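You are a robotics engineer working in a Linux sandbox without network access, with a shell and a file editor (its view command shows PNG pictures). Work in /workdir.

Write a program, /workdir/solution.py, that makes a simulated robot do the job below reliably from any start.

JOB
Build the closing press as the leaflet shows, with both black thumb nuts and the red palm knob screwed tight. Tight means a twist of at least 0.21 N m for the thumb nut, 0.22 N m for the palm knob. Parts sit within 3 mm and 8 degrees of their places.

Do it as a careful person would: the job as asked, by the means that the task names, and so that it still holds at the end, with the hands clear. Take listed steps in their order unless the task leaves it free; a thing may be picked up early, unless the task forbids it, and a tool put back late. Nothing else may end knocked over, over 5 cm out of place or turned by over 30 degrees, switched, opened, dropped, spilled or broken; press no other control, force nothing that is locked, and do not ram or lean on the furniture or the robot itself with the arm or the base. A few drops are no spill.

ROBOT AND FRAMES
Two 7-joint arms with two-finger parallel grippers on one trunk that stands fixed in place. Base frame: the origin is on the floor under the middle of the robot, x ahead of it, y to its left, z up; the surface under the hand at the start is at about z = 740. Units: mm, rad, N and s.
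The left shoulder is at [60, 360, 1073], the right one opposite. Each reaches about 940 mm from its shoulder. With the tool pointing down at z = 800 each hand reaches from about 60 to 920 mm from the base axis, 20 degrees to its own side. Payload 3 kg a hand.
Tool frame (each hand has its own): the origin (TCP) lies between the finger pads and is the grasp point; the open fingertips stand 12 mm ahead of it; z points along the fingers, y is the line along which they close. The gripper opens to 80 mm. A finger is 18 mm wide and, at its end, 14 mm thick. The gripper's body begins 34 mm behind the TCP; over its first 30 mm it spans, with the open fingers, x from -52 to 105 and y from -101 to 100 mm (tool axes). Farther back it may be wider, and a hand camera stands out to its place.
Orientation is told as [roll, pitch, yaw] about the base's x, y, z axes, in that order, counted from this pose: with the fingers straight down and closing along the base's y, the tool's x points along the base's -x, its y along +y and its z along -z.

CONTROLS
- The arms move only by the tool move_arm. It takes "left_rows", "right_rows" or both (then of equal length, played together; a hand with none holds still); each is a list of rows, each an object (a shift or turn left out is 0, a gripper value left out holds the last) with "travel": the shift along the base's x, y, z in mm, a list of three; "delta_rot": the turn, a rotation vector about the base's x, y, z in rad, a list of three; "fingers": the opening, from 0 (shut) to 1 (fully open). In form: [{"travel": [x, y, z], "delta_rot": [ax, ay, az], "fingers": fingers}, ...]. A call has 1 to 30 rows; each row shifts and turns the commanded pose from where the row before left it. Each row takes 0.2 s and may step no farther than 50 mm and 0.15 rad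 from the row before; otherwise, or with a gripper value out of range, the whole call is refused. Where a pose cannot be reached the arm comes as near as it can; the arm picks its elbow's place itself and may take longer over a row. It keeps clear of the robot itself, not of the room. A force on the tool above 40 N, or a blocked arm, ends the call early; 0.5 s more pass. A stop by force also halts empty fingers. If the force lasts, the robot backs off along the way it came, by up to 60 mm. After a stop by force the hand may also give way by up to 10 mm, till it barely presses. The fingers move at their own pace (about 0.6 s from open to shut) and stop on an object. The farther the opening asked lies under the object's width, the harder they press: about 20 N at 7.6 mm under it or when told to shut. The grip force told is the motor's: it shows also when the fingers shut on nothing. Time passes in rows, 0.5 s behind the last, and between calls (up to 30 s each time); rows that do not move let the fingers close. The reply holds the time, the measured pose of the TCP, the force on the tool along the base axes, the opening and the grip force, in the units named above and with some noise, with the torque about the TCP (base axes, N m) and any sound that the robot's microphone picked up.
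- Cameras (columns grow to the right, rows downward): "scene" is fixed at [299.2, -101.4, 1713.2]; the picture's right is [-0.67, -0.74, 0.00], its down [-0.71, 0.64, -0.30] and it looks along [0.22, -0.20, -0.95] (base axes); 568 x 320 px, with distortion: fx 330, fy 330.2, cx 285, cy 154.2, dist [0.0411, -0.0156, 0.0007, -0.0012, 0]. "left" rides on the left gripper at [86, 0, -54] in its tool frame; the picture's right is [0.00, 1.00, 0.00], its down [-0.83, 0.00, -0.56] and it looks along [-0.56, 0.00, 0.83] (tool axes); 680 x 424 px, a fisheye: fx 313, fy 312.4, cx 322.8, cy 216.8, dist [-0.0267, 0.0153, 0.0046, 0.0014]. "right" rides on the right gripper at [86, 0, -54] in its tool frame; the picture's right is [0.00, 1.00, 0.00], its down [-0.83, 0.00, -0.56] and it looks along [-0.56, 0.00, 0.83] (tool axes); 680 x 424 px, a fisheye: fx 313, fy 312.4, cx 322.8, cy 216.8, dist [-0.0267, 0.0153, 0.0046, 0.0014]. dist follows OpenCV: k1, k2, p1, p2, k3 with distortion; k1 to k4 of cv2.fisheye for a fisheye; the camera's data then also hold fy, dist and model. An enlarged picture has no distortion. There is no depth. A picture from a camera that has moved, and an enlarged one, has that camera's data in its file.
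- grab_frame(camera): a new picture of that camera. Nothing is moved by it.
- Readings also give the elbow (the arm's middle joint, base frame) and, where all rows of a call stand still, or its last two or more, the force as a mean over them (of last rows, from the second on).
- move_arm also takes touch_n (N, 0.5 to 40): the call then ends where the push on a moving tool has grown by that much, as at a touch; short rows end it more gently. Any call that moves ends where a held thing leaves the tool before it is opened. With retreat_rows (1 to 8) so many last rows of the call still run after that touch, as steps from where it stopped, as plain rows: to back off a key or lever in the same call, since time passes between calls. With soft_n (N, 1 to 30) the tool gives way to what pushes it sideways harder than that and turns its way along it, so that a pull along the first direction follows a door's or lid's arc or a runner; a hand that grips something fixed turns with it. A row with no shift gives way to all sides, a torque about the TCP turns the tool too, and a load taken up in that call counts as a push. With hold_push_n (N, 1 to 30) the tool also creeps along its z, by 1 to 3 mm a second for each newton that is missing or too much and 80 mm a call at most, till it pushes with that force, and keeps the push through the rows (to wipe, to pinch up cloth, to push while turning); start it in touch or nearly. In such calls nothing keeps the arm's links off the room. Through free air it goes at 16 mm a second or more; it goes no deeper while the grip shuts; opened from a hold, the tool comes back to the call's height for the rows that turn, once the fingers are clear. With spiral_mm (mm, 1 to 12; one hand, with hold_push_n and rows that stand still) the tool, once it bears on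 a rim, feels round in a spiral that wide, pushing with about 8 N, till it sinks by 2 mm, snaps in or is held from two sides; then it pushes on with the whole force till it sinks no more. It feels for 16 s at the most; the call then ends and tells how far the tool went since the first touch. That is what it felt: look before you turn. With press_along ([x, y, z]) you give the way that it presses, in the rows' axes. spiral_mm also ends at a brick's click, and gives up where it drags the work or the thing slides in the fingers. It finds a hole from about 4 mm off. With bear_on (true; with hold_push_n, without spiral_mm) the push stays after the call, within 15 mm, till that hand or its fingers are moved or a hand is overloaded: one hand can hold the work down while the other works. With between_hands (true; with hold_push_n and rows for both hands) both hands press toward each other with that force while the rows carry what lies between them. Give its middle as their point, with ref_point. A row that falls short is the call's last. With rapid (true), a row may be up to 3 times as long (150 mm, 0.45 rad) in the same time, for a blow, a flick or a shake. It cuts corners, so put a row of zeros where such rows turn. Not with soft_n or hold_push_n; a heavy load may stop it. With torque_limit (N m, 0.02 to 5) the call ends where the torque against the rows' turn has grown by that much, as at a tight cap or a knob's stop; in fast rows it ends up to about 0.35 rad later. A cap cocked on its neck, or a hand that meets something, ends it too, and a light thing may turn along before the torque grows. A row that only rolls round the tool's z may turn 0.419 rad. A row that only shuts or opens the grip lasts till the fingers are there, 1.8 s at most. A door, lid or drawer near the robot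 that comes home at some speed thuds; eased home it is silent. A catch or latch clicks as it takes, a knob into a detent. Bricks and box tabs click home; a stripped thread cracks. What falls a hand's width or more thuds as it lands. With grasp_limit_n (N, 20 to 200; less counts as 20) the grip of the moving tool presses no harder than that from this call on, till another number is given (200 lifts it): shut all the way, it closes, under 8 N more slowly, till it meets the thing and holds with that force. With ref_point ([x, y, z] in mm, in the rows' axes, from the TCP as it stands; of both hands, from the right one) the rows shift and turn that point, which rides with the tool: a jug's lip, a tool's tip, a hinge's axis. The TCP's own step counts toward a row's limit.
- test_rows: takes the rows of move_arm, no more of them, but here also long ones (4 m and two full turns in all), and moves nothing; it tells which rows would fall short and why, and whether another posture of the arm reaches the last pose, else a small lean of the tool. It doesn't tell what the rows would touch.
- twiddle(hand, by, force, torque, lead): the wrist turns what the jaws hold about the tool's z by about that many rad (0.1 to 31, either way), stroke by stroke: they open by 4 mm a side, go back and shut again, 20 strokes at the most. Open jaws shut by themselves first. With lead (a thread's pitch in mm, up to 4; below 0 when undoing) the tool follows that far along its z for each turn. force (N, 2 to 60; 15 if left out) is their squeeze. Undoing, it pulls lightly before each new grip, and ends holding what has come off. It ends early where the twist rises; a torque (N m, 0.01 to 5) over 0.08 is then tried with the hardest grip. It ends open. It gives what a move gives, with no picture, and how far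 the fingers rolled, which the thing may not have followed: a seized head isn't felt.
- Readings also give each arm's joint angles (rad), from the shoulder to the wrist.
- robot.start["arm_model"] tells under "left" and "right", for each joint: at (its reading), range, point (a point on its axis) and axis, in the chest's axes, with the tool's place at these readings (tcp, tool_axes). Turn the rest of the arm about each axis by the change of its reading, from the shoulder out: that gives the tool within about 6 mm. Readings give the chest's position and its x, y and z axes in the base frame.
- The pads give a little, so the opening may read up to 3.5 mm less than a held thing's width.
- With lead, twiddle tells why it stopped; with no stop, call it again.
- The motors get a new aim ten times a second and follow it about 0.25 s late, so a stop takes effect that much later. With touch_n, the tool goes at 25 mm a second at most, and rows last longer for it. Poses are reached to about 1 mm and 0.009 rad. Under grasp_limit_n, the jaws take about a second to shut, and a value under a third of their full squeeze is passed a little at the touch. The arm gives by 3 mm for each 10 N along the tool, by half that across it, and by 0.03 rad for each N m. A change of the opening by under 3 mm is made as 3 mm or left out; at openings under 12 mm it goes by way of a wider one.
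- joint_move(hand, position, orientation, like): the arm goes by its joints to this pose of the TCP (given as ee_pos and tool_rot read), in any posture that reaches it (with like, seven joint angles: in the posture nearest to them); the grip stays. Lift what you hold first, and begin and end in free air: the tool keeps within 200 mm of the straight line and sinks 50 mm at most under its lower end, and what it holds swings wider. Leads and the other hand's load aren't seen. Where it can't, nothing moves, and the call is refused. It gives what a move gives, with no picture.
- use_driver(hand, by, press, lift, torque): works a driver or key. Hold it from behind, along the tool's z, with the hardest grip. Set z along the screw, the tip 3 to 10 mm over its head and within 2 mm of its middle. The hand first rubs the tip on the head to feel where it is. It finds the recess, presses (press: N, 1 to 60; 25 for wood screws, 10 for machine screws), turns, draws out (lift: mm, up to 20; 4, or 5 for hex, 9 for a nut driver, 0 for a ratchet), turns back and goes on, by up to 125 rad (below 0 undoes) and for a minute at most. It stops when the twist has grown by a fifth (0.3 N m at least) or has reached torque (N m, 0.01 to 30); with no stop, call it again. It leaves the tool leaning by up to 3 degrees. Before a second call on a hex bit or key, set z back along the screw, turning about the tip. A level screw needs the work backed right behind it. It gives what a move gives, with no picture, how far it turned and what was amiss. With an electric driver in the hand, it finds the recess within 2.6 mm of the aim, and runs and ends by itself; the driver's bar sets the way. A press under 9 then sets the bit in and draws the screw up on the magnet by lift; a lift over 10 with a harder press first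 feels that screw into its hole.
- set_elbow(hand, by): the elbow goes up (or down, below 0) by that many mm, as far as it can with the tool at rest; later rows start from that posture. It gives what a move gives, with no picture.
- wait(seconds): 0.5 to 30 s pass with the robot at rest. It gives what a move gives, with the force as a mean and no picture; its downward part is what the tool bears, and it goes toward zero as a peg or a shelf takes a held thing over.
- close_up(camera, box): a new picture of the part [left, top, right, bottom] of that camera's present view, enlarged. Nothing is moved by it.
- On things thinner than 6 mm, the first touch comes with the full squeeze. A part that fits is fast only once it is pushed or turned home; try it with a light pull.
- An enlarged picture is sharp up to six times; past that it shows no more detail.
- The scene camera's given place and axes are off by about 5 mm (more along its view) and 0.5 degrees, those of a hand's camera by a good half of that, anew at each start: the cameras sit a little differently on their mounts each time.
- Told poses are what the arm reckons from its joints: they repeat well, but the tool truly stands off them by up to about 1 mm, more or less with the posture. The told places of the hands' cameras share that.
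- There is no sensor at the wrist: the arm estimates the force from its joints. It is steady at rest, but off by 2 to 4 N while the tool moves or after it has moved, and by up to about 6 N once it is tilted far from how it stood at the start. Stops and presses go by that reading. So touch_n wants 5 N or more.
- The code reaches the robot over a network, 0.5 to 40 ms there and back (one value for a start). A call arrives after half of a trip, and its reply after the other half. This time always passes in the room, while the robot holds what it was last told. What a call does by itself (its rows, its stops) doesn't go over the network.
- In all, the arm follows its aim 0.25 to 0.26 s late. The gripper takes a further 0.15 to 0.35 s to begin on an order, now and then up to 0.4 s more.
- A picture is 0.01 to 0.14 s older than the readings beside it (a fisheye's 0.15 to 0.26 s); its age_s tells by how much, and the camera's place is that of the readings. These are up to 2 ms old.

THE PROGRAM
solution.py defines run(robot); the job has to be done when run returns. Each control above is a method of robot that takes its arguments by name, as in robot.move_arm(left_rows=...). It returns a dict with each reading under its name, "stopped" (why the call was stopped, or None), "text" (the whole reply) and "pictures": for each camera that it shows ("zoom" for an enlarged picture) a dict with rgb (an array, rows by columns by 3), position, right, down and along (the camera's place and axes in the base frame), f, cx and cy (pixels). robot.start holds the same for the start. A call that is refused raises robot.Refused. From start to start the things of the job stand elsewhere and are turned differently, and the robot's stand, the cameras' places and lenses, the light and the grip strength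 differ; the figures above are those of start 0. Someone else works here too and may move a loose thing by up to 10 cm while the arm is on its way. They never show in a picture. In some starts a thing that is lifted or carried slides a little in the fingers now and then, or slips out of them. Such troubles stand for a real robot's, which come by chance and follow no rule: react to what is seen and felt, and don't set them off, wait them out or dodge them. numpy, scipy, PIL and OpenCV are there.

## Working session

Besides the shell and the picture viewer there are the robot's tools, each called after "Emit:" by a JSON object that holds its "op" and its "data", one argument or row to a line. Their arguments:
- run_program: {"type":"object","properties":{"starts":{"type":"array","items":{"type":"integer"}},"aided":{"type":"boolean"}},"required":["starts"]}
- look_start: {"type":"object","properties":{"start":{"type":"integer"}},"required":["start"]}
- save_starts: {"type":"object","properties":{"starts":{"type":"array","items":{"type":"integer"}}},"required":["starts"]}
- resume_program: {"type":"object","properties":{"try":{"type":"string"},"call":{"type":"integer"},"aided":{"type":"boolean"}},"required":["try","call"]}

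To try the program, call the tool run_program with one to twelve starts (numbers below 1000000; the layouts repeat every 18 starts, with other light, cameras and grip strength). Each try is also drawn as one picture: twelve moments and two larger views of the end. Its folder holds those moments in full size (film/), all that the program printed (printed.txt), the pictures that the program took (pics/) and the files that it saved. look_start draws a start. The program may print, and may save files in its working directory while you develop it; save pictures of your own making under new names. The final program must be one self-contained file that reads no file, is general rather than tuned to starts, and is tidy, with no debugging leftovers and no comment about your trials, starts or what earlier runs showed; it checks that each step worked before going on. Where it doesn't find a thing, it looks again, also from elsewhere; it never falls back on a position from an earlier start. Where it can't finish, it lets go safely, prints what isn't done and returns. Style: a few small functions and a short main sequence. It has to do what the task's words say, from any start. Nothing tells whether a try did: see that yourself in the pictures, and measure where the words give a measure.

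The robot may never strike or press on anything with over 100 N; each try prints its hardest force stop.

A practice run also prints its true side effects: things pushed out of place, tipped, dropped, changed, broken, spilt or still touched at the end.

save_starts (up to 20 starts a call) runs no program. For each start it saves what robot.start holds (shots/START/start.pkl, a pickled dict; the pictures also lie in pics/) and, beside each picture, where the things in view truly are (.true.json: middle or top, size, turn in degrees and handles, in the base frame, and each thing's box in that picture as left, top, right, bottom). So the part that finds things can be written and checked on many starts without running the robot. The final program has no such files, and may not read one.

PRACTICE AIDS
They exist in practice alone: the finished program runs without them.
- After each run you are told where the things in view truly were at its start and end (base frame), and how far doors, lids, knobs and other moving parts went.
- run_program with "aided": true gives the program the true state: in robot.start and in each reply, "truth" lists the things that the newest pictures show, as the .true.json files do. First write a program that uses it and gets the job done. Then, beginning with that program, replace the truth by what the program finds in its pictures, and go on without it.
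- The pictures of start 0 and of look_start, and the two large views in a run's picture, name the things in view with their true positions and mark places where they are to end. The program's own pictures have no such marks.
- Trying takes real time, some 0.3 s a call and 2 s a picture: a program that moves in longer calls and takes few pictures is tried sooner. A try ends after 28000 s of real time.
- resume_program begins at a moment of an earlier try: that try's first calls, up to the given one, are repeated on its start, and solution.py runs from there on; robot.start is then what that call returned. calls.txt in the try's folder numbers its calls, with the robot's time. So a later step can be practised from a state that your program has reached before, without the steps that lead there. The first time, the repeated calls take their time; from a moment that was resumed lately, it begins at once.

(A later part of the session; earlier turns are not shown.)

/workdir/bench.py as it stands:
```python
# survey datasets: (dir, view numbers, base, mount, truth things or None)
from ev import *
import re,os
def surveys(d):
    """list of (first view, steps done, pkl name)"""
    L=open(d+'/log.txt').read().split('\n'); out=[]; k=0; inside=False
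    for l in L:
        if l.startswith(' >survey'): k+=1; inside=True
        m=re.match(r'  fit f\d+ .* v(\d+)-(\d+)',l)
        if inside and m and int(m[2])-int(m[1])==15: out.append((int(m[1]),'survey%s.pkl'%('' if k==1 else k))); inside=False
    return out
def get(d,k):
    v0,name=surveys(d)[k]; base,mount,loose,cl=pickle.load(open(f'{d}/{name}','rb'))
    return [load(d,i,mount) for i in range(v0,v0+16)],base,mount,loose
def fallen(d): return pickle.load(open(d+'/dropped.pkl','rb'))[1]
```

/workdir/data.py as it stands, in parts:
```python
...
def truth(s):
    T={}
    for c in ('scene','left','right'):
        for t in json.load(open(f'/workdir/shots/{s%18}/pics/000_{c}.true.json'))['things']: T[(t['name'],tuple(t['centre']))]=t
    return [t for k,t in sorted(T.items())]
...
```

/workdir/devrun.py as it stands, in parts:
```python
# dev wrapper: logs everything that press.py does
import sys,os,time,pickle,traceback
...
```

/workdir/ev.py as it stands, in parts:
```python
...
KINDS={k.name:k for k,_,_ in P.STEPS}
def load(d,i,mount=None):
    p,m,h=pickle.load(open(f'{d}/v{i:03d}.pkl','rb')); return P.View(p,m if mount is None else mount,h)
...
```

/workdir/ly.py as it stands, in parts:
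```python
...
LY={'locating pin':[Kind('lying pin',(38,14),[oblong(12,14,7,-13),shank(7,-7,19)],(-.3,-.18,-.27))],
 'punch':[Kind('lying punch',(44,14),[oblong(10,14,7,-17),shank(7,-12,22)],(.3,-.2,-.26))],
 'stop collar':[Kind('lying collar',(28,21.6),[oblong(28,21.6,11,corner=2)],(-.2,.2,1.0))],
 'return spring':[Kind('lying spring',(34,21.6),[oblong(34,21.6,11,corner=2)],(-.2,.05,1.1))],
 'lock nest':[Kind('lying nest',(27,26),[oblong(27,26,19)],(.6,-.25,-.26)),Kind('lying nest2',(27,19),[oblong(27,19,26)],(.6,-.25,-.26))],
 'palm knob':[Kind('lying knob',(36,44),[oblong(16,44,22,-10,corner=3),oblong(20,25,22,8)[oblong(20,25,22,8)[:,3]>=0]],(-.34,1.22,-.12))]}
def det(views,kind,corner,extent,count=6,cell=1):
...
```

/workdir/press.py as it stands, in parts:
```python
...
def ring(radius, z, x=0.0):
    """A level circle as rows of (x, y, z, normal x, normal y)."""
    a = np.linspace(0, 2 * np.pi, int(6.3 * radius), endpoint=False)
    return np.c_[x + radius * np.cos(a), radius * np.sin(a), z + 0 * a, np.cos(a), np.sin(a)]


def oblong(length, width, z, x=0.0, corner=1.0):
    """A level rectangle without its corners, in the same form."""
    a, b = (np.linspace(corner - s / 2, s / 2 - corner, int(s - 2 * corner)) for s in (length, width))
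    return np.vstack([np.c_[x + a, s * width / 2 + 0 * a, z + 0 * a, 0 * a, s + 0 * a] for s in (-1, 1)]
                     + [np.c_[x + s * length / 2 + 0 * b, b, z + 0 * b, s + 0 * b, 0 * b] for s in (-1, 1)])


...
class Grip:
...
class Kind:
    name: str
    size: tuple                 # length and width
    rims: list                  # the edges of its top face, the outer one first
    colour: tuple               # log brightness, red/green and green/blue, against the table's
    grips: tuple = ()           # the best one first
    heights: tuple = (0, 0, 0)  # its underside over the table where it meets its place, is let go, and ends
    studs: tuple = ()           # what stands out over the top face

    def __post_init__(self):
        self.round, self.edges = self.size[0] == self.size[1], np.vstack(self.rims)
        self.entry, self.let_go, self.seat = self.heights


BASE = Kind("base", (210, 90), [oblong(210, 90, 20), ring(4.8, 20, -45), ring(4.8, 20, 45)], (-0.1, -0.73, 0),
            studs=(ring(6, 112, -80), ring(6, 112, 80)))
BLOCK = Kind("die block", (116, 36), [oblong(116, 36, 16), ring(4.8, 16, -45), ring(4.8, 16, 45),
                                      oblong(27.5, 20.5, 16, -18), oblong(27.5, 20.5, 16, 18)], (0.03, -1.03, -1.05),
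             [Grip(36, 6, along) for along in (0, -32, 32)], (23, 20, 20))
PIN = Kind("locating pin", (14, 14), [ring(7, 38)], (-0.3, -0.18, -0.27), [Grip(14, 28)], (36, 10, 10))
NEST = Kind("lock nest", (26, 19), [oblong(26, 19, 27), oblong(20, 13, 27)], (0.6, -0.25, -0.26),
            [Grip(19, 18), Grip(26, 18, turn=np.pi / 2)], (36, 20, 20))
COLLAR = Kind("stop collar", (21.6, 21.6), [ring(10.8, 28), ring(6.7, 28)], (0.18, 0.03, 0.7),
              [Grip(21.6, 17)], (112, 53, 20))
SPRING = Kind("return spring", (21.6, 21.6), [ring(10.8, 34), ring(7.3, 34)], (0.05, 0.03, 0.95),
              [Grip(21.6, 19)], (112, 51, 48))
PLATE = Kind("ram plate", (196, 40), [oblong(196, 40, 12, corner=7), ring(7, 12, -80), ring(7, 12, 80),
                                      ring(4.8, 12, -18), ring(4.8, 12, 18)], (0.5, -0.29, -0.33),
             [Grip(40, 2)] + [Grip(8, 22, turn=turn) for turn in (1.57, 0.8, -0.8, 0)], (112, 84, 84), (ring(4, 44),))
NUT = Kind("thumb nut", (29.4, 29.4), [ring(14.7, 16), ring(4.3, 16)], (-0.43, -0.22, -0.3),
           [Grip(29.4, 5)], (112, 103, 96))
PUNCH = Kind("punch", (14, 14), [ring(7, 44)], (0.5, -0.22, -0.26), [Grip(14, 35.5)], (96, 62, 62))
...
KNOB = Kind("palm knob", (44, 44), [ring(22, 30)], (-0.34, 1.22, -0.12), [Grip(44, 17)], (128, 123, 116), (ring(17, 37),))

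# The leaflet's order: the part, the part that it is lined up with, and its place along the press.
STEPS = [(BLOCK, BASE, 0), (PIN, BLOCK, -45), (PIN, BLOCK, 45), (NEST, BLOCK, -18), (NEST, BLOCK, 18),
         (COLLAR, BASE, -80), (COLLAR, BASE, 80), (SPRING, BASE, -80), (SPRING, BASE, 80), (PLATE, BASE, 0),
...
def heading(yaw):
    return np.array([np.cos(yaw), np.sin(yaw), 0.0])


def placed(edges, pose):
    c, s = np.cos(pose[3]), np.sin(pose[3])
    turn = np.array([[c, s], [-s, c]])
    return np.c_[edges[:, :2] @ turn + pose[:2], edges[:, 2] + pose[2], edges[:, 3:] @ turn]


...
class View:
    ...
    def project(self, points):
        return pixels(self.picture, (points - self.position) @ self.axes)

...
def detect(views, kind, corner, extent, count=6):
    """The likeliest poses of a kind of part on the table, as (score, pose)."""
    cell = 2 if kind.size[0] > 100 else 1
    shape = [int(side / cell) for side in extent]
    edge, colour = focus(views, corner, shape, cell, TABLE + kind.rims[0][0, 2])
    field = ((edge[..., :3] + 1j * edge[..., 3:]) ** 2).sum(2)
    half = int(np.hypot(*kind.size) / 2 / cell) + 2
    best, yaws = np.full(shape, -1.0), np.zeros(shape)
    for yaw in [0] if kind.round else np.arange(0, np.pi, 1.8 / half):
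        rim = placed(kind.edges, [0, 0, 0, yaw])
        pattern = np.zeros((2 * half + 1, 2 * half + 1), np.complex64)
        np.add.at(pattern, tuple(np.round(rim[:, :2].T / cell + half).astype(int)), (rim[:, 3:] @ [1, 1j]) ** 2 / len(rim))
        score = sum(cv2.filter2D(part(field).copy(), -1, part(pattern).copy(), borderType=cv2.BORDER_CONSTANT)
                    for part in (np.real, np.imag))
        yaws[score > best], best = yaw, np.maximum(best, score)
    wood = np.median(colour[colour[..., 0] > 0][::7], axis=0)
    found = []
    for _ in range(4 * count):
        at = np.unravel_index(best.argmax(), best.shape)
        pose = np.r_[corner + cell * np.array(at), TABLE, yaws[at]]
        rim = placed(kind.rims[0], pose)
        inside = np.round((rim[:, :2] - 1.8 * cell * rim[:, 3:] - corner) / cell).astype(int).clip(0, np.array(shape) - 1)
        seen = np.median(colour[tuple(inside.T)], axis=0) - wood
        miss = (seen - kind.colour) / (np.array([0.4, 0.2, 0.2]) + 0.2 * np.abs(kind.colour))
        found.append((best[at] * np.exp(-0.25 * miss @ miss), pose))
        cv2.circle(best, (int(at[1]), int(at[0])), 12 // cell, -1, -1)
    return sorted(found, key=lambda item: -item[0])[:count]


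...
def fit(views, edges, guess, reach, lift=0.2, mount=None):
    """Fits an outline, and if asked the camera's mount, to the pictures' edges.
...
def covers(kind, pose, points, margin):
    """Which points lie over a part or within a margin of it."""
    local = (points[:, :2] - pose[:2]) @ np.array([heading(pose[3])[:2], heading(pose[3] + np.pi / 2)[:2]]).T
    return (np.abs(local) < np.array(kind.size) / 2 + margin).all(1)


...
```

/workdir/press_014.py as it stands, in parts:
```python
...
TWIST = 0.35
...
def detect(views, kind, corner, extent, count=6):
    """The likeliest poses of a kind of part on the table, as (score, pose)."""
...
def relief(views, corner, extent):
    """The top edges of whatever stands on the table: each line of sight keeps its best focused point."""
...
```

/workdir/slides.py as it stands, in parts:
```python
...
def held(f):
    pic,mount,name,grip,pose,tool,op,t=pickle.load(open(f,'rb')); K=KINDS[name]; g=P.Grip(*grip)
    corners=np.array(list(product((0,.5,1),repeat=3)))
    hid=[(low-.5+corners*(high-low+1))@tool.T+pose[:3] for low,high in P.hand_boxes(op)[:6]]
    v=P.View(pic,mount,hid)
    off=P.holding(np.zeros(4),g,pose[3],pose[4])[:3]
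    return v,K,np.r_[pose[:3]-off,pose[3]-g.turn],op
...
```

```bash
cd /workdir; python - <<'EOF'
from bench import *
rows=[]
for d in sorted(glob.glob('runs/016_*')):
    V,base,mount,loose=get(d,1)
    for t in fallen(d):
        if t['tilt']>3 and 'nest' in t['name']:
            c=np.array(t['centre']); ims=[]
            for v in sorted(V,key=lambda v:np.linalg.norm(v.position-c))[:12]:
                u=v.project(c[None])[0]
                im=cv2.getRectSubPix(gam(v.picture['rgb'])[...,::-1].copy(),(56,56),tuple(u.tolist()))
                ims.append(cv2.resize(im,(130,130),interpolation=cv2.INTER_CUBIC))
            rows.append(np.hstack(ims))
cv2.imwrite('pics/t.png',np.vstack(rows))
EOF
```

```text
(no output)
```

View /workdir/pics/t.png

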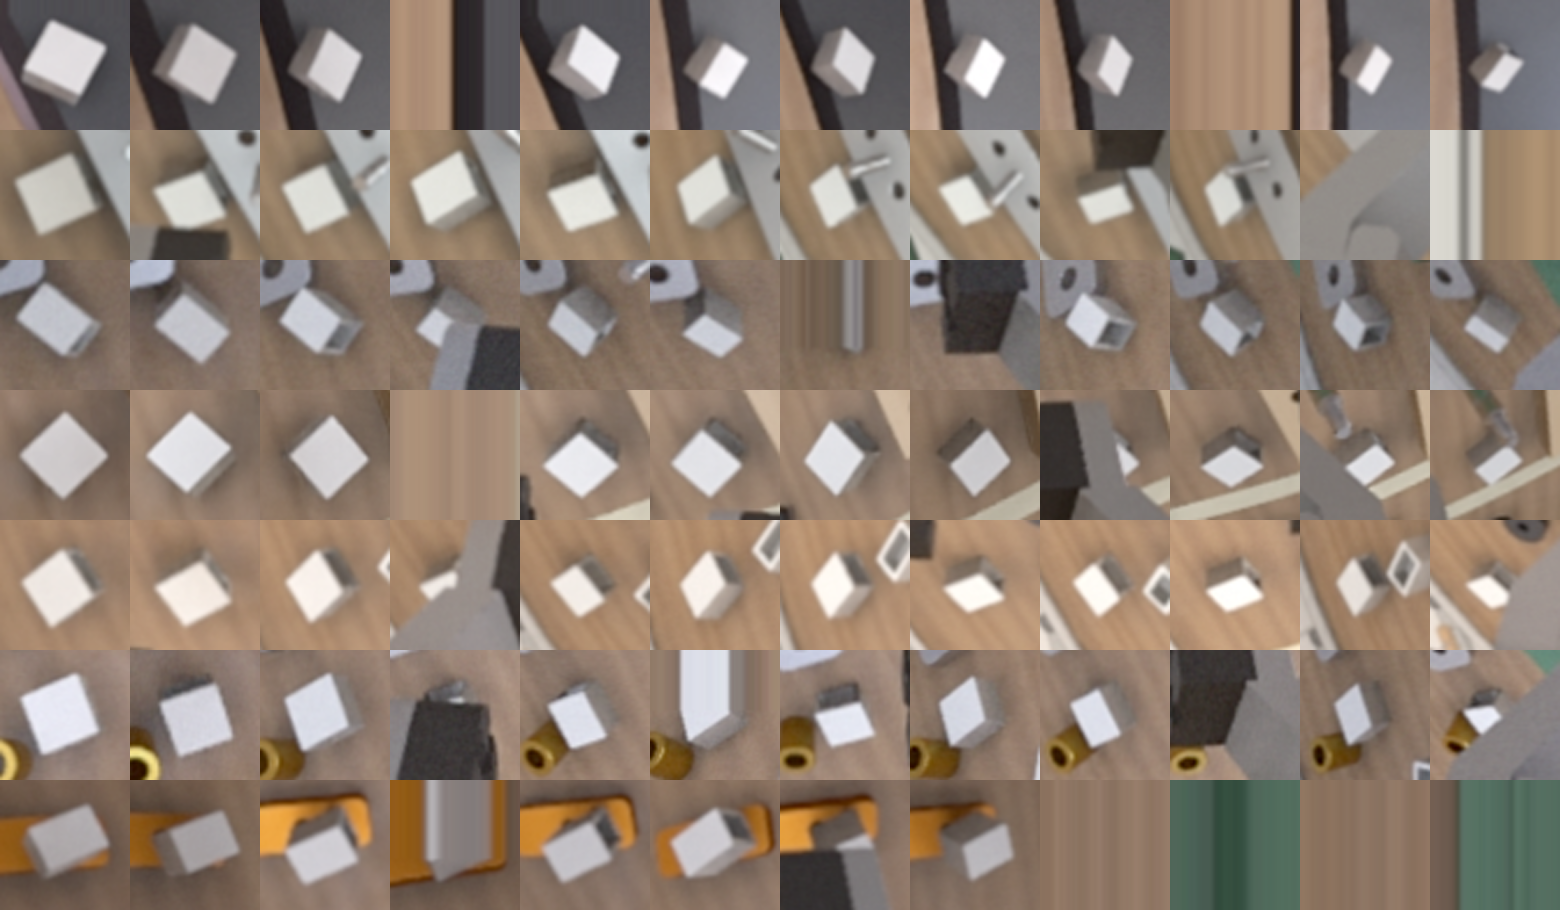

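```bash
cd /workdir; cat > t.py <<'EOF'
from ly import *
def hollow(views,kind,pose):
    (L,W),H=kind.size,kind.rims[0][0,2]
    face=P.placed(np.array([[-L/2,y,H/2+1,0,0] for y in (1.5-W/2,-2,2,W/2-1.5)]),pose)[:,:3]
    tot=wt=0; al=[]
    for v in views:
        d=v.position-face[1]; w=-d@P.heading(pose[3])/np.linalg.norm(d)
        s=cv2.remap(v.image,np.float32(v.project(face))[None],None,cv2.INTER_LINEAR)[0]
        if w>0.3 and s[:,3].min()>0.99: al.append(s[[0,3],0].min()-s[1:3,0].mean())
    return '%.2f(%d)'%(np.median(al) if al else np.nan,len(al))
for d in sorted(glob.glob('runs/016_*')):
  for k in (1,2):
    V,base,mount,loose=get(d,k)
    for t in fallen(d):
        if 'nest' in t['name']:
            c=np.array(t['centre'][:2]); R=[det(V,K,c-45,(90,90))[0] for K in LY['lock nest']+[P.NEST]]
            i=int(R[1][0]>R[0][0]); K=LY['lock nest'][i]; pose=P.fit(V,K.edges,R[i][1],2.5)[0]
            print(d[-3:],k,t['tilt'],['%.2f'%r[0] for r in R],[hollow(V,K,pose+[0,0,0,a*np.pi/2]) for a in ((0,1,2,3) if i==0 else (0,2))] if t['tilt']>3 else '',round(np.degrees(pose[3])))
EOF
python t.py
```

```text
110 1 0 ['0.12', '0.67', '0.69']  73
110 1 90 ['0.35', '0.15', '0.11'] ['nan(0)', '-0.09(12)', '-0.08(4)', 'nan(0)'] 40
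110 2 0 ['0.16', '0.70', '0.69']  253
110 2 90 ['0.32', '0.17', '0.12'] ['nan(0)', '-0.07(6)', '-0.13(6)', 'nan(0)'] 40
111 1 0 ['0.12', '0.61', '0.70']  244
111 1 0 ['0.10', '0.63', '0.65']  149
111 2 0 ['0.14', '0.69', '0.71']  64
111 2 0 ['0.12', '0.66', '0.67']  149
112 1 0 ['0.05', '0.31', '0.37']  235
112 1 90 ['0.74', '0.30', '0.17'] ['-0.02(5)', '-0.16(2)', 'nan(0)', '-0.11(2)'] -1
112 2 0 ['0.10', '0.43', '0.48']  236
112 2 90 ['0.76', '0.31', '0.17'] ['-0.06(6)', '-0.06(5)', 'nan(0)', 'nan(0)'] -1
113 1 0 ['0.14', '0.65', '0.65']  154
113 1 90 ['0.29', '0.73', '0.47'] ['0.03(1)', '0.36(3)'] 115
113 2 0 ['0.18', '0.73', '0.68']  154
113 2 90 ['0.28', '0.72', '0.47'] ['0.02(3)', '0.14(1)'] 116
114 1 90 ['0.78', '0.26', '0.14'] ['nan(0)', 'nan(0)', '0.04(4)', '-0.01(3)'] 201
114 1 0 ['0.16', '0.70', '0.70']  131
114 2 90 ['0.78', '0.25', '0.15'] ['nan(0)', 'nan(0)', '0.02(2)', '-0.06(2)'] 201
114 2 0 ['0.15', '0.69', '0.68']  130
115 1 90 ['0.68', '0.31', '0.20'] ['nan(0)', '-0.08(2)', '0.24(7)', '-0.07(1)'] 188
115 1 0 ['0.23', '0.65', '0.63']  200
115 2 90 ['0.70', '0.22', '0.16'] ['nan(0)', '0.21(8)', '-0.02(6)', 'nan(0)'] 278
115 2 0 ['0.18', '0.67', '0.59']  200
116 1 0 ['0.14', '0.69', '0.71']  234
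116 1 90 ['0.73', '0.22', '0.15'] ['nan(0)', '-0.18(2)', '0.00(5)', '-0.06(1)'] 176
116 2 0 ['0.14', '0.70', '0.68']  235
116 2 90 ['0.74', '0.24', '0.17'] ['-0.06(4)', '0.23(5)', 'nan(0)', 'nan(0)'] 356
117 1 0 ['0.17', '0.66', '0.58']  342
117 1 90 ['0.15', '0.35', '0.23'] ['0.14(2)', '-0.03(2)'] 2
117 2 0 ['0.21', '0.62', '0.53']  342
117 2 90 ['0.15', '0.26', '0.18'] ['nan(0)', '-0.11(3)'] 1
```

```bash
cd /workdir; grep -H PROBE runs/014*/log.txt | sed -e 's/ang \[[^]]*\]//' -e 's/runs.014_//' -e 's/.log.txt:PROBE//' | cut -c1-170; grep -h 'twidd' runs/014_start58/log.txt | sed -e 's/"right joints allow[^]]*\]//' -e 's/ el\[[^]]*\]//' | cut -c1-520 | head -5; for d in runs/01[456]*; do echo -n "$(echo $d | sed 's/.*start//'):$(grep -m1 grasp_limit $d/log.txt | grep -o 'gf[0-9]*') "; done
```

```text
start56 thumb nut gf 31.3 op 27.2  T [-0.11, -0.33, -0.29, -0.33, -0.32, 0.09, -0.1, -0.39, -0.1, -0.16, -0.22, -0.18, -0.16, -0.14]
start58 thumb nut gf 24.5 op 27.3  T [-0.09, -0.53, -0.32, -0.34, -0.26, -0.3, -0.2, -0.31, -0.19, -0.24, -0.25, -0.18, -0.23, -0.25]
start58 palm knob gf 24.8 op 42.9  T [-0.05, -0.28, -0.26, -0.26, -0.23, -0.37, -0.26, -0.33, -0.33, -0.26, -0.19, -0.25, -0.19, -0.19]
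start60 thumb nut gf 23.3 op 27.4  T [0.0, -0.11, -0.11, -0.18, -0.18, -0.18, -0.1, -0.11, -0.13, -0.01, -0.08, -0.21, 0.04, 0.01]
start60 palm knob gf 22.5 op 42.9  T [0.16, -0.15, -0.18, -0.36, -0.14, -0.16, -0.02, -0.16, -0.19, -0.08, -0.07, -0.1, -0.11, -0.07]
start62 thumb nut gf 27.3 op 27.4  T [0.14, -0.25, -0.08, -0.19, -0.03, -0.16, 0.02, -0.14, -0.18, -0.1, 0.0, 0.02, -0.15, -0.18]
start64 thumb nut gf 33.1 op 27.2  T [0.22, 0.21, 0.23, 0.19, 0.22, 0.02, -0.08, -0.21, -0.17, -0.14, -0.15, -0.2, -0.25, -0.23]
start64 palm knob gf 32.8 op 42.8  T [0.12, -0.37, -0.17, -0.27, -0.1, -0.22, -0.17, -0.24, -0.05, -0.1, -0.19, -0.05, -0.11, -0.12]
start65 thumb nut gf 30.0 op 27.3  T [0.17, 0.09, 0.02, -0.13, -0.12, -0.24, -0.15, -0.07, -0.08, -0.17, -0.12, -0.16, -0.22, -0.17]
start65 palm knob gf 31.0 op 42.9  T [0.1, -0.17, -0.24, -0.25, -0.19, -0.06, -0.08, -0.07, 0.0, -0.06, -0.09, -0.01, -0.02, -0.01]
start66 thumb nut gf 34.9 op 27.0  T [0.12, -0.06, -0.01, 0.02, 0.04, 0.0, -0.03, -0.06, 0.0, 0.08, 0.11, 0.11, 0.07, 0.08]
start66 palm knob gf 35.4 op 42.8  T [-0.04, -0.4, -0.3, -0.23, -0.22, -0.14, -0.15, -0.16, -0.18, -0.18, -0.12, -0.08, -0.07, -0.14]
start67 thumb nut gf 37.2 op 27.1  T [0.39, 0.05, -0.14, -0.22, -0.09, -0.23, 0.04, -0.13, -0.1, -0.05, -0.03, -0.13, -0.09, -0.06]
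start68 thumb nut gf 44.1 op 27.0  T [-0.06, -0.27, -0.19, -0.19, -0.11, -0.1, -0.22, -0.08, -0.16, -0.14, -0.12, -0.01, 0.02, 0.05]
start68 palm knob gf 43.8 op 42.8  T [0.05, -0.21, -0.08, -0.14, -0.09, 0.07, -0.07, -0.1, -0.06, -0.13, -0.04, -0.17, -0.19, -0.09]
   #339 t518 twidd0{'by': 31, 'force': 20, 'torque': 0.35, 'lead': 1.25} -> [ 494.9 -370.1  856.9] rot[-0.   0.  -1.9] F[-1. -0.  2.] T[-0.04 -0.07 -0.09] op45.2 gf0  {'fingers rolled': 19.373, 'strokes': 7}
   #340 t581 twidd0{'by': 31, 'force': 20, 'torque': 0.35, 'lead': 1.25} -> [ 494.8 -370.6  855. ] rot[ 0.01  0.01 -1.72] F[2. 1. 2.] T[-0.15  0.08 -0.02] op45.2 gf0  {'fingers rolled': 15.533, 'strokes': 6}
   #341 t615 twidd0{'by': 31, 'force': 20, 'torque': 0.35, 'lead': 1.25} -> [ 494.7 -370.3  854.3] rot[ 0.   -0.01  1.02] F[ 0. -1.  2.] T[ 0.11  0.09 -0.17] op45.5 gf0 the twist at the wrist rose to the torque asked for {'fingers rolled': 3.211, 'strokes': 4}
   #357 t645 twidd0{'by': 31, 'force': 20, 'torque': 0.35, 'lead': 1.25} -> [ 494.8 -370.2  854.4] rot[ 0.   -0.01  1.04] F[ 0. -0.  3.] T[-0.05 -0.11 -0.13] op42.3 gf0 the twist at the wrist rose to the torque asked for {'fingers rolled': 0.035, 'strokes': 2}
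   #385 t740 twidd0{'by': 31, 'force': 20, 'torque': 0.35, 'lead': 1.25} -> [ 494.7 -209.8  856.2] rot[-0.01 -0.   -1.36] F[ 1. -0.  3.] T[ 0.05 -0.12  0.03] op43.5 gf0  {'fingers rolled': 19.199, 'strokes': 7}
54:gf24 56:gf32 58:gf25 60:gf23 62:gf27 64:gf19 65:gf32 66:gf35 67:gf37 68:gf44 100:gf26 101:gf38 102:gf33 103:gf42 104:gf42 105:gf45 106:gf44 107:gf38 108:gf28 109:gf23 110:gf29 111:gf44 112:gf30 113:gf37 114:gf41 115:gf43 116:gf39 117:gf42 
```

```bash
cd /workdir
cat > cands.py <<'EOF'
from ly import *
from multiprocessing import Pool
cv2.setNumThreads(1)
LY['locating pin'][0].colour=(-.55,-.15,-.22); LY['punch'][0].colour=(.1,-.15,-.17); LY['stop collar'][0].colour=(-.3,.17,.85); LY['return spring'][0].colour=(-.3,.05,1.0)
def job(a):
    d,k=a; V,base,mount,loose=get(d,k); corner,extent=base[:2]-[300,390],(600,820)
    pts=P.relief(V,corner,extent); C=[]
    for n,K in KINDS.items(): C+=[(s,n,n,p) for s,p in P.detect(V,K,corner,extent)]
    if k: 
        for n,ks in LY.items():
            for K in ks: C+=[(f[0],K.name,n,f[1]) for f in det(V,K,corner,extent)[:6]]
    T=fallen(d) if k and '_01' not in d[8:] and d[5:8] in('015','016') else truth(int(d.split('start')[1]))
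    return d,k,base,pts,C,T
if __name__=='__main__':
    J=[(d,0) for d in sorted(glob.glob('runs/01[46]_*'))+sorted(glob.glob('runs/015_*'))[:4]]+[(d,k) for d in sorted(glob.glob('runs/016_*')) for k in (1,2)]+[('runs/014_start64',1)]
    with Pool(2) as p: R=p.map(job,J,1)
    pickle.dump(R,open('cands.pkl','wb'))
EOF
time OMP_NUM_THREADS=1 OPENBLAS_NUM_THREADS=1 python cands.py
```

```text
real	9m28.262s
user	17m18.548s
sys	0m13.706s
```

```bash
cd /workdir; cat > t.py <<'EOF'
from ly import *
import collections
R=pickle.load(open('cands.pkl','rb')); ALL=dict(KINDS); ALL.update({k.name:k for ks in LY.values() for k in ks})
TR=collections.defaultdict(list); FA=collections.defaultdict(list)
for d,k,base,pts,C,T in R:
    knob=max([c for c in C if c[2]=='palm knob'],key=lambda c:c[0])
    T=[t for t in T]+([dict(name='palm knob',centre=[*knob[3][:2],750],tilt=0 if knob[1]=='palm knob' else 90,size=[44,44,36],yaw=0)] if knob[0]>0.15 else [])
    for s,n,u,p in C:
        K=ALL[n]; ring=P.covers(K,p,pts,18)&~P.covers(K,p,pts,7); a=ring.sum()/(K.size[0]+K.size[1]+50)
        tall=(P.covers(K,p,pts,18)&(pts[:,2]>740+55)).sum()
        near=[t for t in T if np.hypot(*(p[:2]-t['centre'][:2]))<6 and t['name']==u and (t['tilt']>45)==(n!=u)]
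        on=[t for t in T if P.covers(P.Kind('',(max(t['size'][0],t['size'][2]*(t['tilt']>45)),max(t['size'][1],t['size'][2]*(t['tilt']>45))),[P.ring(3,0)],0),np.r_[t['centre'][:2],0,np.radians(t['yaw'])],p[None],4)[0]]
        if near: TR[n].append((s,a,tall,d[-3:],k))
        elif not on and s>0.12: FA[n].append((s,a,tall,d[-3:],k,(p[:2]-base[:2]).round().tolist()))
for n in ALL:
    t=sorted(TR[n]); f=sorted(FA[n],reverse=True)
    print(n,len(t),'low',['%.2f'%x[0] for x in t[:5]],'around',['%.1f'%x for x in sorted(x[1] for x in t)[-4:]],'tall',sorted(int(x[2]) for x in t)[-3:])
    print('    false',len(f),['%.2f a%.1f t%d %s'%(x[0],x[1],x[2],x[5]) for x in f[:3]],'| alone:',['%.2f a%.1f %s'%(x[0],x[1],x[5]) for x in f if x[1]<5 and x[2]<40][:3])
EOF
python t.py
```

```text
die block 38 low ['0.58', '0.59', '0.59', '0.59', '0.59'] around ['1.5', '1.7', '1.8', '2.0'] tall [54, 58, 74]
    false 6 ['0.65 a0.4 t10 [-150.0, -24.0]', '0.30 a0.9 t10 [-174.0, -38.0]', '0.29 a0.9 t0 [-130.0, -6.0]'] | alone: ['0.65 a0.4 [-150.0, -24.0]', '0.30 a0.9 [-174.0, -38.0]', '0.29 a0.9 [-130.0, -6.0]']
locating pin 57 low ['0.26', '0.30', '0.32', '0.35', '0.36'] around ['0.6', '0.7', '1.0', '1.1'] tall [1, 5, 27]
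    false 148 ['0.45 a5.6 t153 [212.0, 111.0]', '0.45 a5.7 t119 [212.0, 111.0]', '0.43 a5.1 t121 [212.0, 112.0]'] | alone: []
lock nest 64 low ['0.50', '0.53', '0.55', '0.56', '0.56'] around ['0.8', '1.2', '2.1', '2.3'] tall [0, 0, 74]
    false 132 ['0.28 a5.9 t459 [218.0, -177.0]', '0.26 a6.2 t337 [263.0, -216.0]', '0.25 a7.1 t498 [212.0, 324.0]'] | alone: []
stop collar 64 low ['0.43', '0.45', '0.45', '0.46', '0.47'] around ['1.3', '1.4', '2.0', '2.5'] tall [0, 0, 38]
    false 0 [] | alone: []
return spring 66 low ['0.35', '0.40', '0.42', '0.45', '0.45'] around ['1.7', '1.8', '2.0', '2.3'] tall [0, 0, 29]
    false 0 [] | alone: []
ram plate 39 low ['0.71', '0.73', '0.75', '0.75', '0.75'] around ['1.0', '1.1', '1.2', '1.3'] tall [0, 0, 0]
    false 0 [] | alone: []
thumb nut 70 low ['0.42', '0.43', '0.45', '0.49', '0.49'] around ['1.1', '1.1', '1.3', '1.7'] tall [0, 1, 2]
    false 20 ['0.14 a5.7 t685 [222.0, -74.0]', '0.14 a5.2 t596 [172.0, 111.0]', '0.14 a7.0 t775 [246.0, 5.0]'] | alone: []
punch 62 low ['0.41', '0.42', '0.43', '0.49', '0.50'] around ['0.2', '0.4', '0.4', '0.5'] tall [0, 0, 3]
    false 172 ['0.31 a10.9 t746 [225.0, 416.0]', '0.31 a12.2 t674 [231.0, 410.0]', '0.30 a2.4 t130 [200.0, 411.0]'] | alone: ['0.29 a3.1 [230.0, 408.0]', '0.25 a4.4 [225.0, 421.0]', '0.25 a2.1 [-38.0, 380.0]']
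keeper bar 38 low ['0.22', '0.54', '0.54', '0.56', '0.57'] around ['0.2', '0.4', '0.4', '0.5'] tall [0, 0, 2]
    false 0 [] | alone: []
palm knob 31 low ['0.23', '0.24', '0.26', '0.27', '0.28'] around ['0.6', '1.3', '2.9', '3.4'] tall [0, 15, 20]
    false 0 [] | alone: []
lying pin 18 low ['0.24', '0.28', '0.28', '0.29', '0.30'] around ['3.9', '4.3', '4.8', '5.0'] tall [78, 104, 130]
    false 33 ['0.23 a4.5 t0 [204.0, 221.0]', '0.22 a3.0 t36 [-120.0, -52.0]', '0.22 a3.6 t0 [205.0, 222.0]'] | alone: ['0.23 a4.5 [204.0, 221.0]', '0.22 a3.0 [-120.0, -52.0]', '0.22 a3.6 [205.0, 222.0]']
lying punch 14 low ['0.25', '0.27', '0.29', '0.29', '0.29'] around ['3.2', '3.6', '4.3', '4.7'] tall [0, 1, 5]
    false 69 ['0.29 a4.4 t64 [201.0, 105.0]', '0.28 a4.6 t67 [188.0, 132.0]', '0.28 a6.8 t134 [181.0, 242.0]'] | alone: ['0.26 a4.8 [197.0, 96.0]', '0.26 a4.7 [181.0, 241.0]', '0.26 a4.3 [212.0, 220.0]']
lying collar 12 low ['0.38', '0.44', '0.45', '0.46', '0.47'] around ['1.4', '1.5', '3.3', '3.4'] tall [43, 56, 114]
    false 0 [] | alone: []
lying spring 10 low ['0.44', '0.45', '0.46', '0.51', '0.57'] around ['1.0', '1.6', '1.6', '1.7'] tall [0, 0, 0]
    false 0 [] | alone: []
lying nest 12 low ['0.29', '0.29', '0.70', '0.71', '0.73'] around ['0.4', '0.7', '1.0', '1.3'] tall [0, 0, 0]
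    false 48 ['0.21 a1.2 t0 [-75.0, 160.0]', '0.21 a2.3 t0 [-75.0, 160.0]', '0.20 a1.9 t0 [-105.0, 183.0]'] | alone: ['0.21 a1.2 [-75.0, 160.0]', '0.21 a2.3 [-75.0, 160.0]', '0.20 a1.9 [-105.0, 183.0]']
lying nest2 13 low ['0.22', '0.23', '0.24', '0.25', '0.25'] around ['1.0', '1.0', '1.1', '1.6'] tall [0, 0, 0]
    false 66 ['0.27 a4.6 t130 [221.0, -295.0]', '0.26 a8.1 t451 [267.0, -215.0]', '0.26 a5.3 t363 [218.0, -178.0]'] | alone: ['0.20 a3.3 [190.0, 417.0]', '0.20 a3.4 [189.0, 51.0]', '0.19 a3.5 [200.0, 75.0]']
lying knob 4 low ['0.24', '0.24', '0.28', '0.35'] around ['0.1', '0.4', '0.6', '0.7'] tall [0, 0, 0]
    false 0 [] | alone: []
```

```bash
cd /workdir; python - <<'EOF'
s=open('press.py').read()
def rep(a,b,n=1):
    global s
    assert s.count(a)>=1,a
    s=s.replace(a,b) if n==0 else s.replace(a,b,n)
rep('''    studs: tuple = ()           # what stands out over the top face

    def __post_init__(self):
        self.round, self.edges = self.size[0] == self.size[1], np.vstack(self.rims)
        self.entry, self.let_go, self.seat = self.heights
''','''    studs: tuple = ()           # what stands out over the top face
    lean: float = 0.0           # of a fallen part: the turn that stands it on its +x end

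    def __post_init__(self):
        self.round, self.edges = self.size[0] == self.size[1], np.vstack(self.rims)
        self.entry, self.let_go, self.seat = self.heights
        self.upright, self.period = self, np.pi


def fallen(upright, size, rims, colour, along, lean=np.pi / 2, tips=3.5):
    """A kind of part as it looks lying on its side, with the place near its upper end where it is held."""
    grips = [Grip(size[1], tips, along), Grip(size[1], tips, -along, np.pi)]
    kind = Kind("fallen " + upright.name, size, rims, colour, grips, studs=(oblong(size[0], 4, size[1]),), lean=lean)
    kind.upright, kind.period = upright, 2 * np.pi
    return kind


def headed(length, head, widths, z):
    """The outline of a lying bolt: its head at -x, its shank at +x."""
    shank = oblong(length - head, widths[1], z, head / 2)
    return [oblong(head, widths[0], z, (head - length) / 2), shank[shank[:, 3] >= 0]]
''')
rep('''
# The leaflet's order''','''FALLEN = [fallen(PIN, (38, 14), headed(38, 12, (14, 8), 7), (-0.55, -0.15, -0.22), -14, 1.45),
          fallen(PUNCH, (44, 14), headed(44, 10, (14, 8), 7), (0.1, -0.15, -0.17), -18, 1.48),
          fallen(COLLAR, (28, 21.6), [oblong(28, 21.6, 11, corner=2)], (-0.3, 0.17, 0.85), -15),
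          fallen(SPRING, (35, 21.6), [oblong(34, 21, 11, corner=2)], (-0.3, 0.05, 1.0), -14),
          fallen(NEST, (27, 26), [oblong(27, 26, 19)], NEST.colour, -15),
          fallen(NEST, (27, 19), [oblong(27, 19, 26)], NEST.colour, -15),
          fallen(KNOB, (36, 44), headed(36, 16, (44, 25), 22), KNOB.colour, -11, 1.36, 9)]
SMALL = [PIN, NEST, COLLAR, SPRING, NUT, PUNCH, KNOB] + FALLEN

# The leaflet's order''')
rep("np.arange(0, np.pi, 1.8 / half)","np.arange(0, kind.period, 1.8 / half)")
open('press.py','w').write(s)
EOF
cat > idt.py <<'EOF'
from bench import *
def ident(v,at):
    F=[(s*(0.8 if K.lean else 1),K,p) for K in P.SMALL for s,p in P.detect([v],K,at[:2]-45,(90,90),3) if np.linalg.norm(p[:2]-at[:2])<12]
    return sorted(F,key=lambda f:-f[0])
if __name__=='__main__':
  ims=[]
  for d in sorted(glob.glob('runs/016_*'))+sorted(glob.glob('runs/015_*'))[:3]:
    T=fallen(d); seen=set()
    for name,at,a,b in pickle.load(open(d+'/close.pkl','rb')):
        if name in seen: continue
        seen.add(name)
        t=[t for t in T if t['name']==name and np.allclose(t['centre'],at)]
        if name in('keeper bar','die block') or at[2]<700: continue
        v=load(d,b); F=ident(v,at)
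        if not F: print(d[-3:],name,'nothing'); continue
        ok=t and F[0][1].upright.name==name and bool(F[0][1].lean)==(t[0]['tilt']>45)
        print(d[-3:],name.split()[-1],t[0]['tilt'] if t else '','ok' if ok else 'WRONG',' '.join('%s%s %.2f'%('f.' if f[1].lean else '',f[1].name.split()[-1],f[0]) for f in F[:3]),(F[0][2][:2]-at[:2]).round())
        if F[0][1].lean:
            im=gam(v.picture['rgb'])[...,::-1].copy()
            for q in v.project(P.placed(F[0][1].edges,F[0][2])[:,:3]): cv2.circle(im,tuple(q.astype(int).tolist()),2,(0,255,0),-1)
            ims.append(cv2.resize(im,(200,200),interpolation=cv2.INTER_AREA))
  while len(ims)%8: ims.append(0*ims[0])
  cv2.imwrite('pics/t.png',np.vstack([np.hstack(ims[i:i+8]) for i in range(0,len(ims),8)]))
EOF
python idt.py
```

```text
110 pin 83 ok f.pin 0.20 pin 0.16 f.punch 0.12 [-1.  0.]
110 punch 85 ok f.punch 0.18 f.pin 0.13 f.nest 0.06 [-2.  1.]
110 spring 0 ok spring 0.31 collar 0.24 f.collar 0.12 [-1.  0.]
110 collar 90 ok f.collar 0.27 f.spring 0.22 f.punch 0.16 [0. 0.]
110 nest 90 ok f.nest 0.13 f.nest 0.08 nest 0.08 [ 0. -1.]
110 nut 0 ok nut 0.32 pin 0.11 pin 0.11 [0. 0.]
110 palm knob nothing
111 pin 0 ok pin 0.31 punch 0.23 collar 0.07 [1. 2.]
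111 punch 0 ok punch 0.25 f.nest 0.07 f.nest 0.07 [0. 1.]
111 spring 90 ok f.spring 0.12 f.pin 0.11 f.collar 0.10 [0. 0.]
111 collar 90 ok f.collar 0.25 f.spring 0.22 f.punch 0.12 [0. 1.]
111 nest 0 ok nest 0.32 f.nest 0.25 f.nest 0.20 [0. 0.]
111 nut 0 ok nut 0.30 pin 0.11 pin 0.08 [1. 0.]
111 knob  WRONG f.pin 0.02 nut 0.01 spring 0.00 [ 0. -3.]
112 pin 83 ok f.pin 0.20 punch 0.08 f.nest 0.05 [0. 0.]
112 punch 85 ok f.punch 0.18 f.pin 0.12 f.pin 0.10 [0. 0.]
112 spring 90 WRONG f.collar 0.16 f.collar 0.12 f.spring 0.12 [ 6. -4.]
112 collar 0 WRONG spring 0.32 collar 0.29 f.collar 0.13 [ 0. -1.]
112 nest 90 ok f.nest 0.30 f.nest 0.19 nest 0.15 [ 0. -1.]
112 nut 180 WRONG nut 0.28 pin 0.17 punch 0.10 [0. 0.]
112 knob  WRONG f.nest 0.02 f.nest 0.02 nest 0.02 [ 2. 10.]
113 punch 85 ok f.punch 0.15 punch 0.11 f.pin 0.11 [ 0. -1.]
113 spring 0 ok spring 0.31 collar 0.15 pin 0.11 [0. 0.]
113 collar 90 ok f.collar 0.27 f.spring 0.24 f.punch 0.13 [-1. -1.]
113 nest 90 ok f.nest 0.30 nest 0.21 f.nest 0.20 [ 0. -1.]
113 nut 0 ok nut 0.32 pin 0.10 pin 0.09 [ 0. -1.]
113 knob  WRONG f.punch 0.09 f.pin 0.08 pin 0.07 [2. 0.]
114 pin 83 ok f.pin 0.21 pin 0.16 f.punch 0.12 [1. 1.]
114 punch 85 ok f.punch 0.20 f.pin 0.10 pin 0.07 [1. 0.]
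114 spring 90 WRONG f.collar 0.15 f.collar 0.13 f.spring 0.12 [ 6. -2.]
114 collar 90 ok f.collar 0.23 f.spring 0.22 f.punch 0.14 [0. 0.]
114 nest 90 ok f.nest 0.29 f.nest 0.19 nest 0.17 [1. 0.]
114 nut 0 ok nut 0.31 pin 0.14 pin 0.08 [1. 0.]
114 knob  WRONG knob 0.00 [ 0. 10.]
115 spring 90 ok f.spring 0.16 f.collar 0.12 spring 0.10 [0. 0.]
115 nut 0 ok nut 0.31 pin 0.10 pin 0.09 [0. 0.]
115 knob  WRONG collar 0.01 [-8.  1.]
116 pin 83 ok f.pin 0.19 pin 0.16 f.punch 0.10 [0. 1.]
116 punch 85 ok f.punch 0.18 f.pin 0.13 f.punch 0.11 [-2.  1.]
116 collar 0 ok collar 0.17 pin 0.16 spring 0.11 [-1.  0.]
116 nest 0 ok nest 0.36 f.nest 0.29 f.nest 0.20 [0. 0.]
116 nut 0 ok nut 0.32 pin 0.13 pin 0.09 [0. 0.]
116 knob  WRONG f.punch 0.08 punch 0.05 [7. 3.]
117 pin 0 ok pin 0.28 punch 0.20 collar 0.05 [ 1. -1.]
117 punch 85 ok f.punch 0.17 f.pin 0.13 nest 0.05 [0. 0.]
117 spring 0 ok spring 0.33 collar 0.26 f.collar 0.14 [0. 0.]
117 collar 90 WRONG f.spring 0.22 f.collar 0.20 f.punch 0.12 [ 0. -2.]
117 nest 90 ok f.nest 0.30 f.nest 0.20 nest 0.19 [0. 0.]
117 nut 0 ok nut 0.32 pin 0.10 pin 0.09 [0. 0.]
117 knob  WRONG knob 0.18 f.knob 0.10 knob 0.01 [-4.  5.]
100 pin 0 ok pin 0.30 punch 0.18 collar 0.04 [0. 0.]
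100 punch 0 ok punch 0.31 pin 0.21 f.punch 0.06 [0. 0.]
100 spring 0 ok spring 0.31 collar 0.27 f.collar 0.14 [0. 1.]
100 collar 0 ok collar 0.18 spring 0.12 pin 0.11 [0. 1.]
100 nest 0 ok nest 0.36 f.nest 0.29 f.nest 0.19 [-1.  0.]
100 nut 0 ok nut 0.30 pin 0.10 pin 0.10 [1. 1.]
100 knob 0 ok knob 0.37 f.knob 0.10 f.knob 0.07 [0. 0.]
101 pin 0 ok pin 0.30 punch 0.12 f.nest 0.05 [0. 0.]
101 punch 0 ok punch 0.30 pin 0.10 collar 0.04 [0. 1.]
101 spring 0 ok spring 0.33 collar 0.27 f.collar 0.11 [1. 0.]
101 collar 0 WRONG spring 0.36 collar 0.30 f.collar 0.14 [0. 0.]
101 nest 0 ok nest 0.35 f.nest 0.28 f.nest 0.20 [0. 0.]
101 nut 0 ok nut 0.29 pin 0.10 pin 0.08 [1. 0.]
101 knob 0 ok knob 0.35 f.knob 0.08 f.knob 0.08 [0. 0.]
102 pin 0 ok pin 0.27 punch 0.18 collar 0.05 [0. 0.]
102 punch 0 ok punch 0.27 pin 0.26 f.punch 0.04 [0. 0.]
102 spring 0 ok spring 0.27 collar 0.18 pin 0.16 [ 0. -1.]
102 collar 0 WRONG pin 0.17 collar 0.12 nut 0.10 [0. 0.]
102 nest 0 ok nest 0.36 f.nest 0.29 f.nest 0.19 [ 0. -1.]
102 nut 0 ok nut 0.31 pin 0.10 pin 0.09 [ 0. -1.]
102 knob  WRONG knob 0.36 f.knob 0.08 f.knob 0.08 [1. 2.]
```

```bash
cd /workdir; cat > idt.py <<'EOF'
from bench import *
import collections
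ims=[]; FA=collections.defaultdict(list); TR=collections.defaultdict(list)
blur=float(sys.argv[1])
for d in sorted(glob.glob('runs/016_*')):
    T=fallen(d); seen=set()
    for name,at,a,b in pickle.load(open(d+'/close.pkl','rb')):
        if name in seen or at[2]<700: continue
        seen.add(name)
        t=[t for t in T if t['name']==name and np.allclose(t['centre'],at)]
        v=load(d,a)
        if blur: v.image[...,:3]=cv2.GaussianBlur(v.image[...,:3],(0,0),blur)
        for K in P.FALLEN:
            mine=[t for t in T if t['name']==K.upright.name]
            if K.upright.name==name and (not t or t[0]['tilt']>45):
                s,p=P.detect([v,v,v],K,at[:2]-60,(120,120),3)[0]; TR[K.name+str(K.size[1])].append((round(s,2),(p[:2]-at[:2]).round().tolist()))
                if s>0.15:
                    z=load(d,b); im=gam(z.picture['rgb'])[...,::-1].copy()
                    for q in z.project(P.placed(K.edges,p)[:,:3]): cv2.circle(im,tuple(q.astype(int).tolist()),2,(0,255,0),-1)
                    ims.append(cv2.resize(im,(200,200),interpolation=cv2.INTER_AREA))
            elif name in('thumb nut','punch'):
                for s,p in P.detect([v,v,v],K,at[:2]-120,(240,240),3):
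                    if all(np.hypot(*(p[:2]-t['centre'][:2]))>max(t['size'])/2+8 for t in T): FA[K.name+str(K.size[1])].append(round(s,2))
for k in TR: print(k,[(float(a),b) for a,b in TR[k]],'\n   false',np.array(sorted(FA[k])[::-1][:6]))
while len(ims)%8: ims.append(0*ims[0])
cv2.imwrite('pics/t.png',np.vstack([np.hstack(ims[i:i+8]) for i in range(0,len(ims),8)]))
EOF
python idt.py 0; python idt.py 1.0
```

```text
fallen locating pin14 [(0.45, [0.0, 0.0]), (0.47, [0.0, -1.0]), (0.44, [1.0, 0.0]), (0.44, [0.0, 1.0])] 
   false [0.29 0.25 0.24 0.23 0.23 0.23]
fallen punch14 [(0.36, [22.0, 38.0]), (0.33, [0.0, -1.0]), (0.36, [-1.0, -1.0]), (0.38, [0.0, 0.0]), (0.32, [0.0, -1.0]), (0.3, [5.0, -2.0])] 
   false [0.34 0.33 0.33 0.25 0.24 0.24]
fallen stop collar21.6 [(0.61, [0.0, 0.0]), (0.59, [0.0, 0.0]), (0.6, [-1.0, -1.0]), (0.55, [0.0, -1.0]), (0.6, [0.0, 0.0])] 
   false [0.21 0.2  0.13 0.07 0.06 0.06]
fallen lock nest26 [(0.28, [0.0, -1.0]), (0.67, [0.0, -1.0]), (0.45, [-2.0, -2.0]), (0.67, [1.0, 0.0]), (0.46, [-1.0, -3.0])] 
   false [0.36 0.34 0.34 0.29 0.28 0.28]
fallen lock nest19 [(0.18, [-2.0, 2.0]), (0.45, [0.0, -4.0]), (0.66, [0.0, -1.0]), (0.45, [0.0, 3.0]), (0.66, [-1.0, 0.0])] 
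   false [0.38 0.37 0.33 0.31 0.3  0.29]
fallen palm knob44 [(0.03, [-45.0, -17.0]), (0.01, [54.0, 36.0]), (0.02, [-59.0, 31.0]), (0.45, [-16.0, 18.0]), (0.02, [-33.0, 24.0]), (0.1, [-17.0, -45.0]), (0.26, [9.0, -16.0]), (0.28, [-4.0, 3.0])] 
   false [0.21 0.04 0.04 0.04 0.03 0.03]
fallen return spring21.6 [(0.45, [0.0, -1.0]), (0.49, [0.0, 0.0]), (0.44, [0.0, -1.0]), (0.51, [0.0, 0.0])] 
   false [0.16 0.1  0.06 0.06 0.06 0.06]
fallen locating pin14 [(0.46, [33.0, 3.0]), (0.47, [0.0, -1.0]), (0.43, [0.0, 0.0]), (0.42, [0.0, 1.0])] 
   false [0.29 0.25 0.25 0.24 0.24 0.23]
fallen punch14 [(0.36, [22.0, 38.0]), (0.32, [-1.0, -1.0]), (0.36, [-1.0, -1.0]), (0.4, [0.0, 0.0]), (0.34, [0.0, -1.0]), (0.31, [4.0, -14.0])] 
   false [0.35 0.35 0.35 0.25 0.25 0.24]
fallen stop collar21.6 [(0.61, [0.0, 0.0]), (0.59, [0.0, 0.0]), (0.6, [-1.0, -1.0]), (0.57, [0.0, -1.0]), (0.61, [0.0, 0.0])] 
   false [0.2  0.19 0.13 0.07 0.07 0.07]
fallen lock nest26 [(0.28, [0.0, -1.0]), (0.66, [0.0, -1.0]), (0.45, [-2.0, -2.0]), (0.67, [1.0, 0.0]), (0.47, [-1.0, -3.0])] 
   false [0.35 0.35 0.34 0.28 0.28 0.27]
fallen lock nest19 [(0.19, [-2.0, 2.0]), (0.44, [0.0, -4.0]), (0.66, [0.0, -1.0]), (0.44, [0.0, 3.0]), (0.65, [-1.0, 0.0])] 
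   false [0.36 0.36 0.31 0.31 0.3  0.3 ]
fallen palm knob44 [(0.03, [-45.0, -17.0]), (0.01, [54.0, 36.0]), (0.01, [52.0, 43.0]), (0.46, [-16.0, 18.0]), (0.02, [-33.0, 24.0]), (0.13, [-17.0, -46.0]), (0.27, [9.0, -16.0]), (0.28, [-4.0, 3.0])] 
   false [0.22 0.04 0.04 0.04 0.03 0.03]
fallen return spring21.6 [(0.5, [0.0, 1.0]), (0.52, [0.0, 0.0]), (0.49, [0.0, -1.0]), (0.55, [0.0, 0.0])] 
   false [0.16 0.11 0.08 0.07 0.06 0.06]
```

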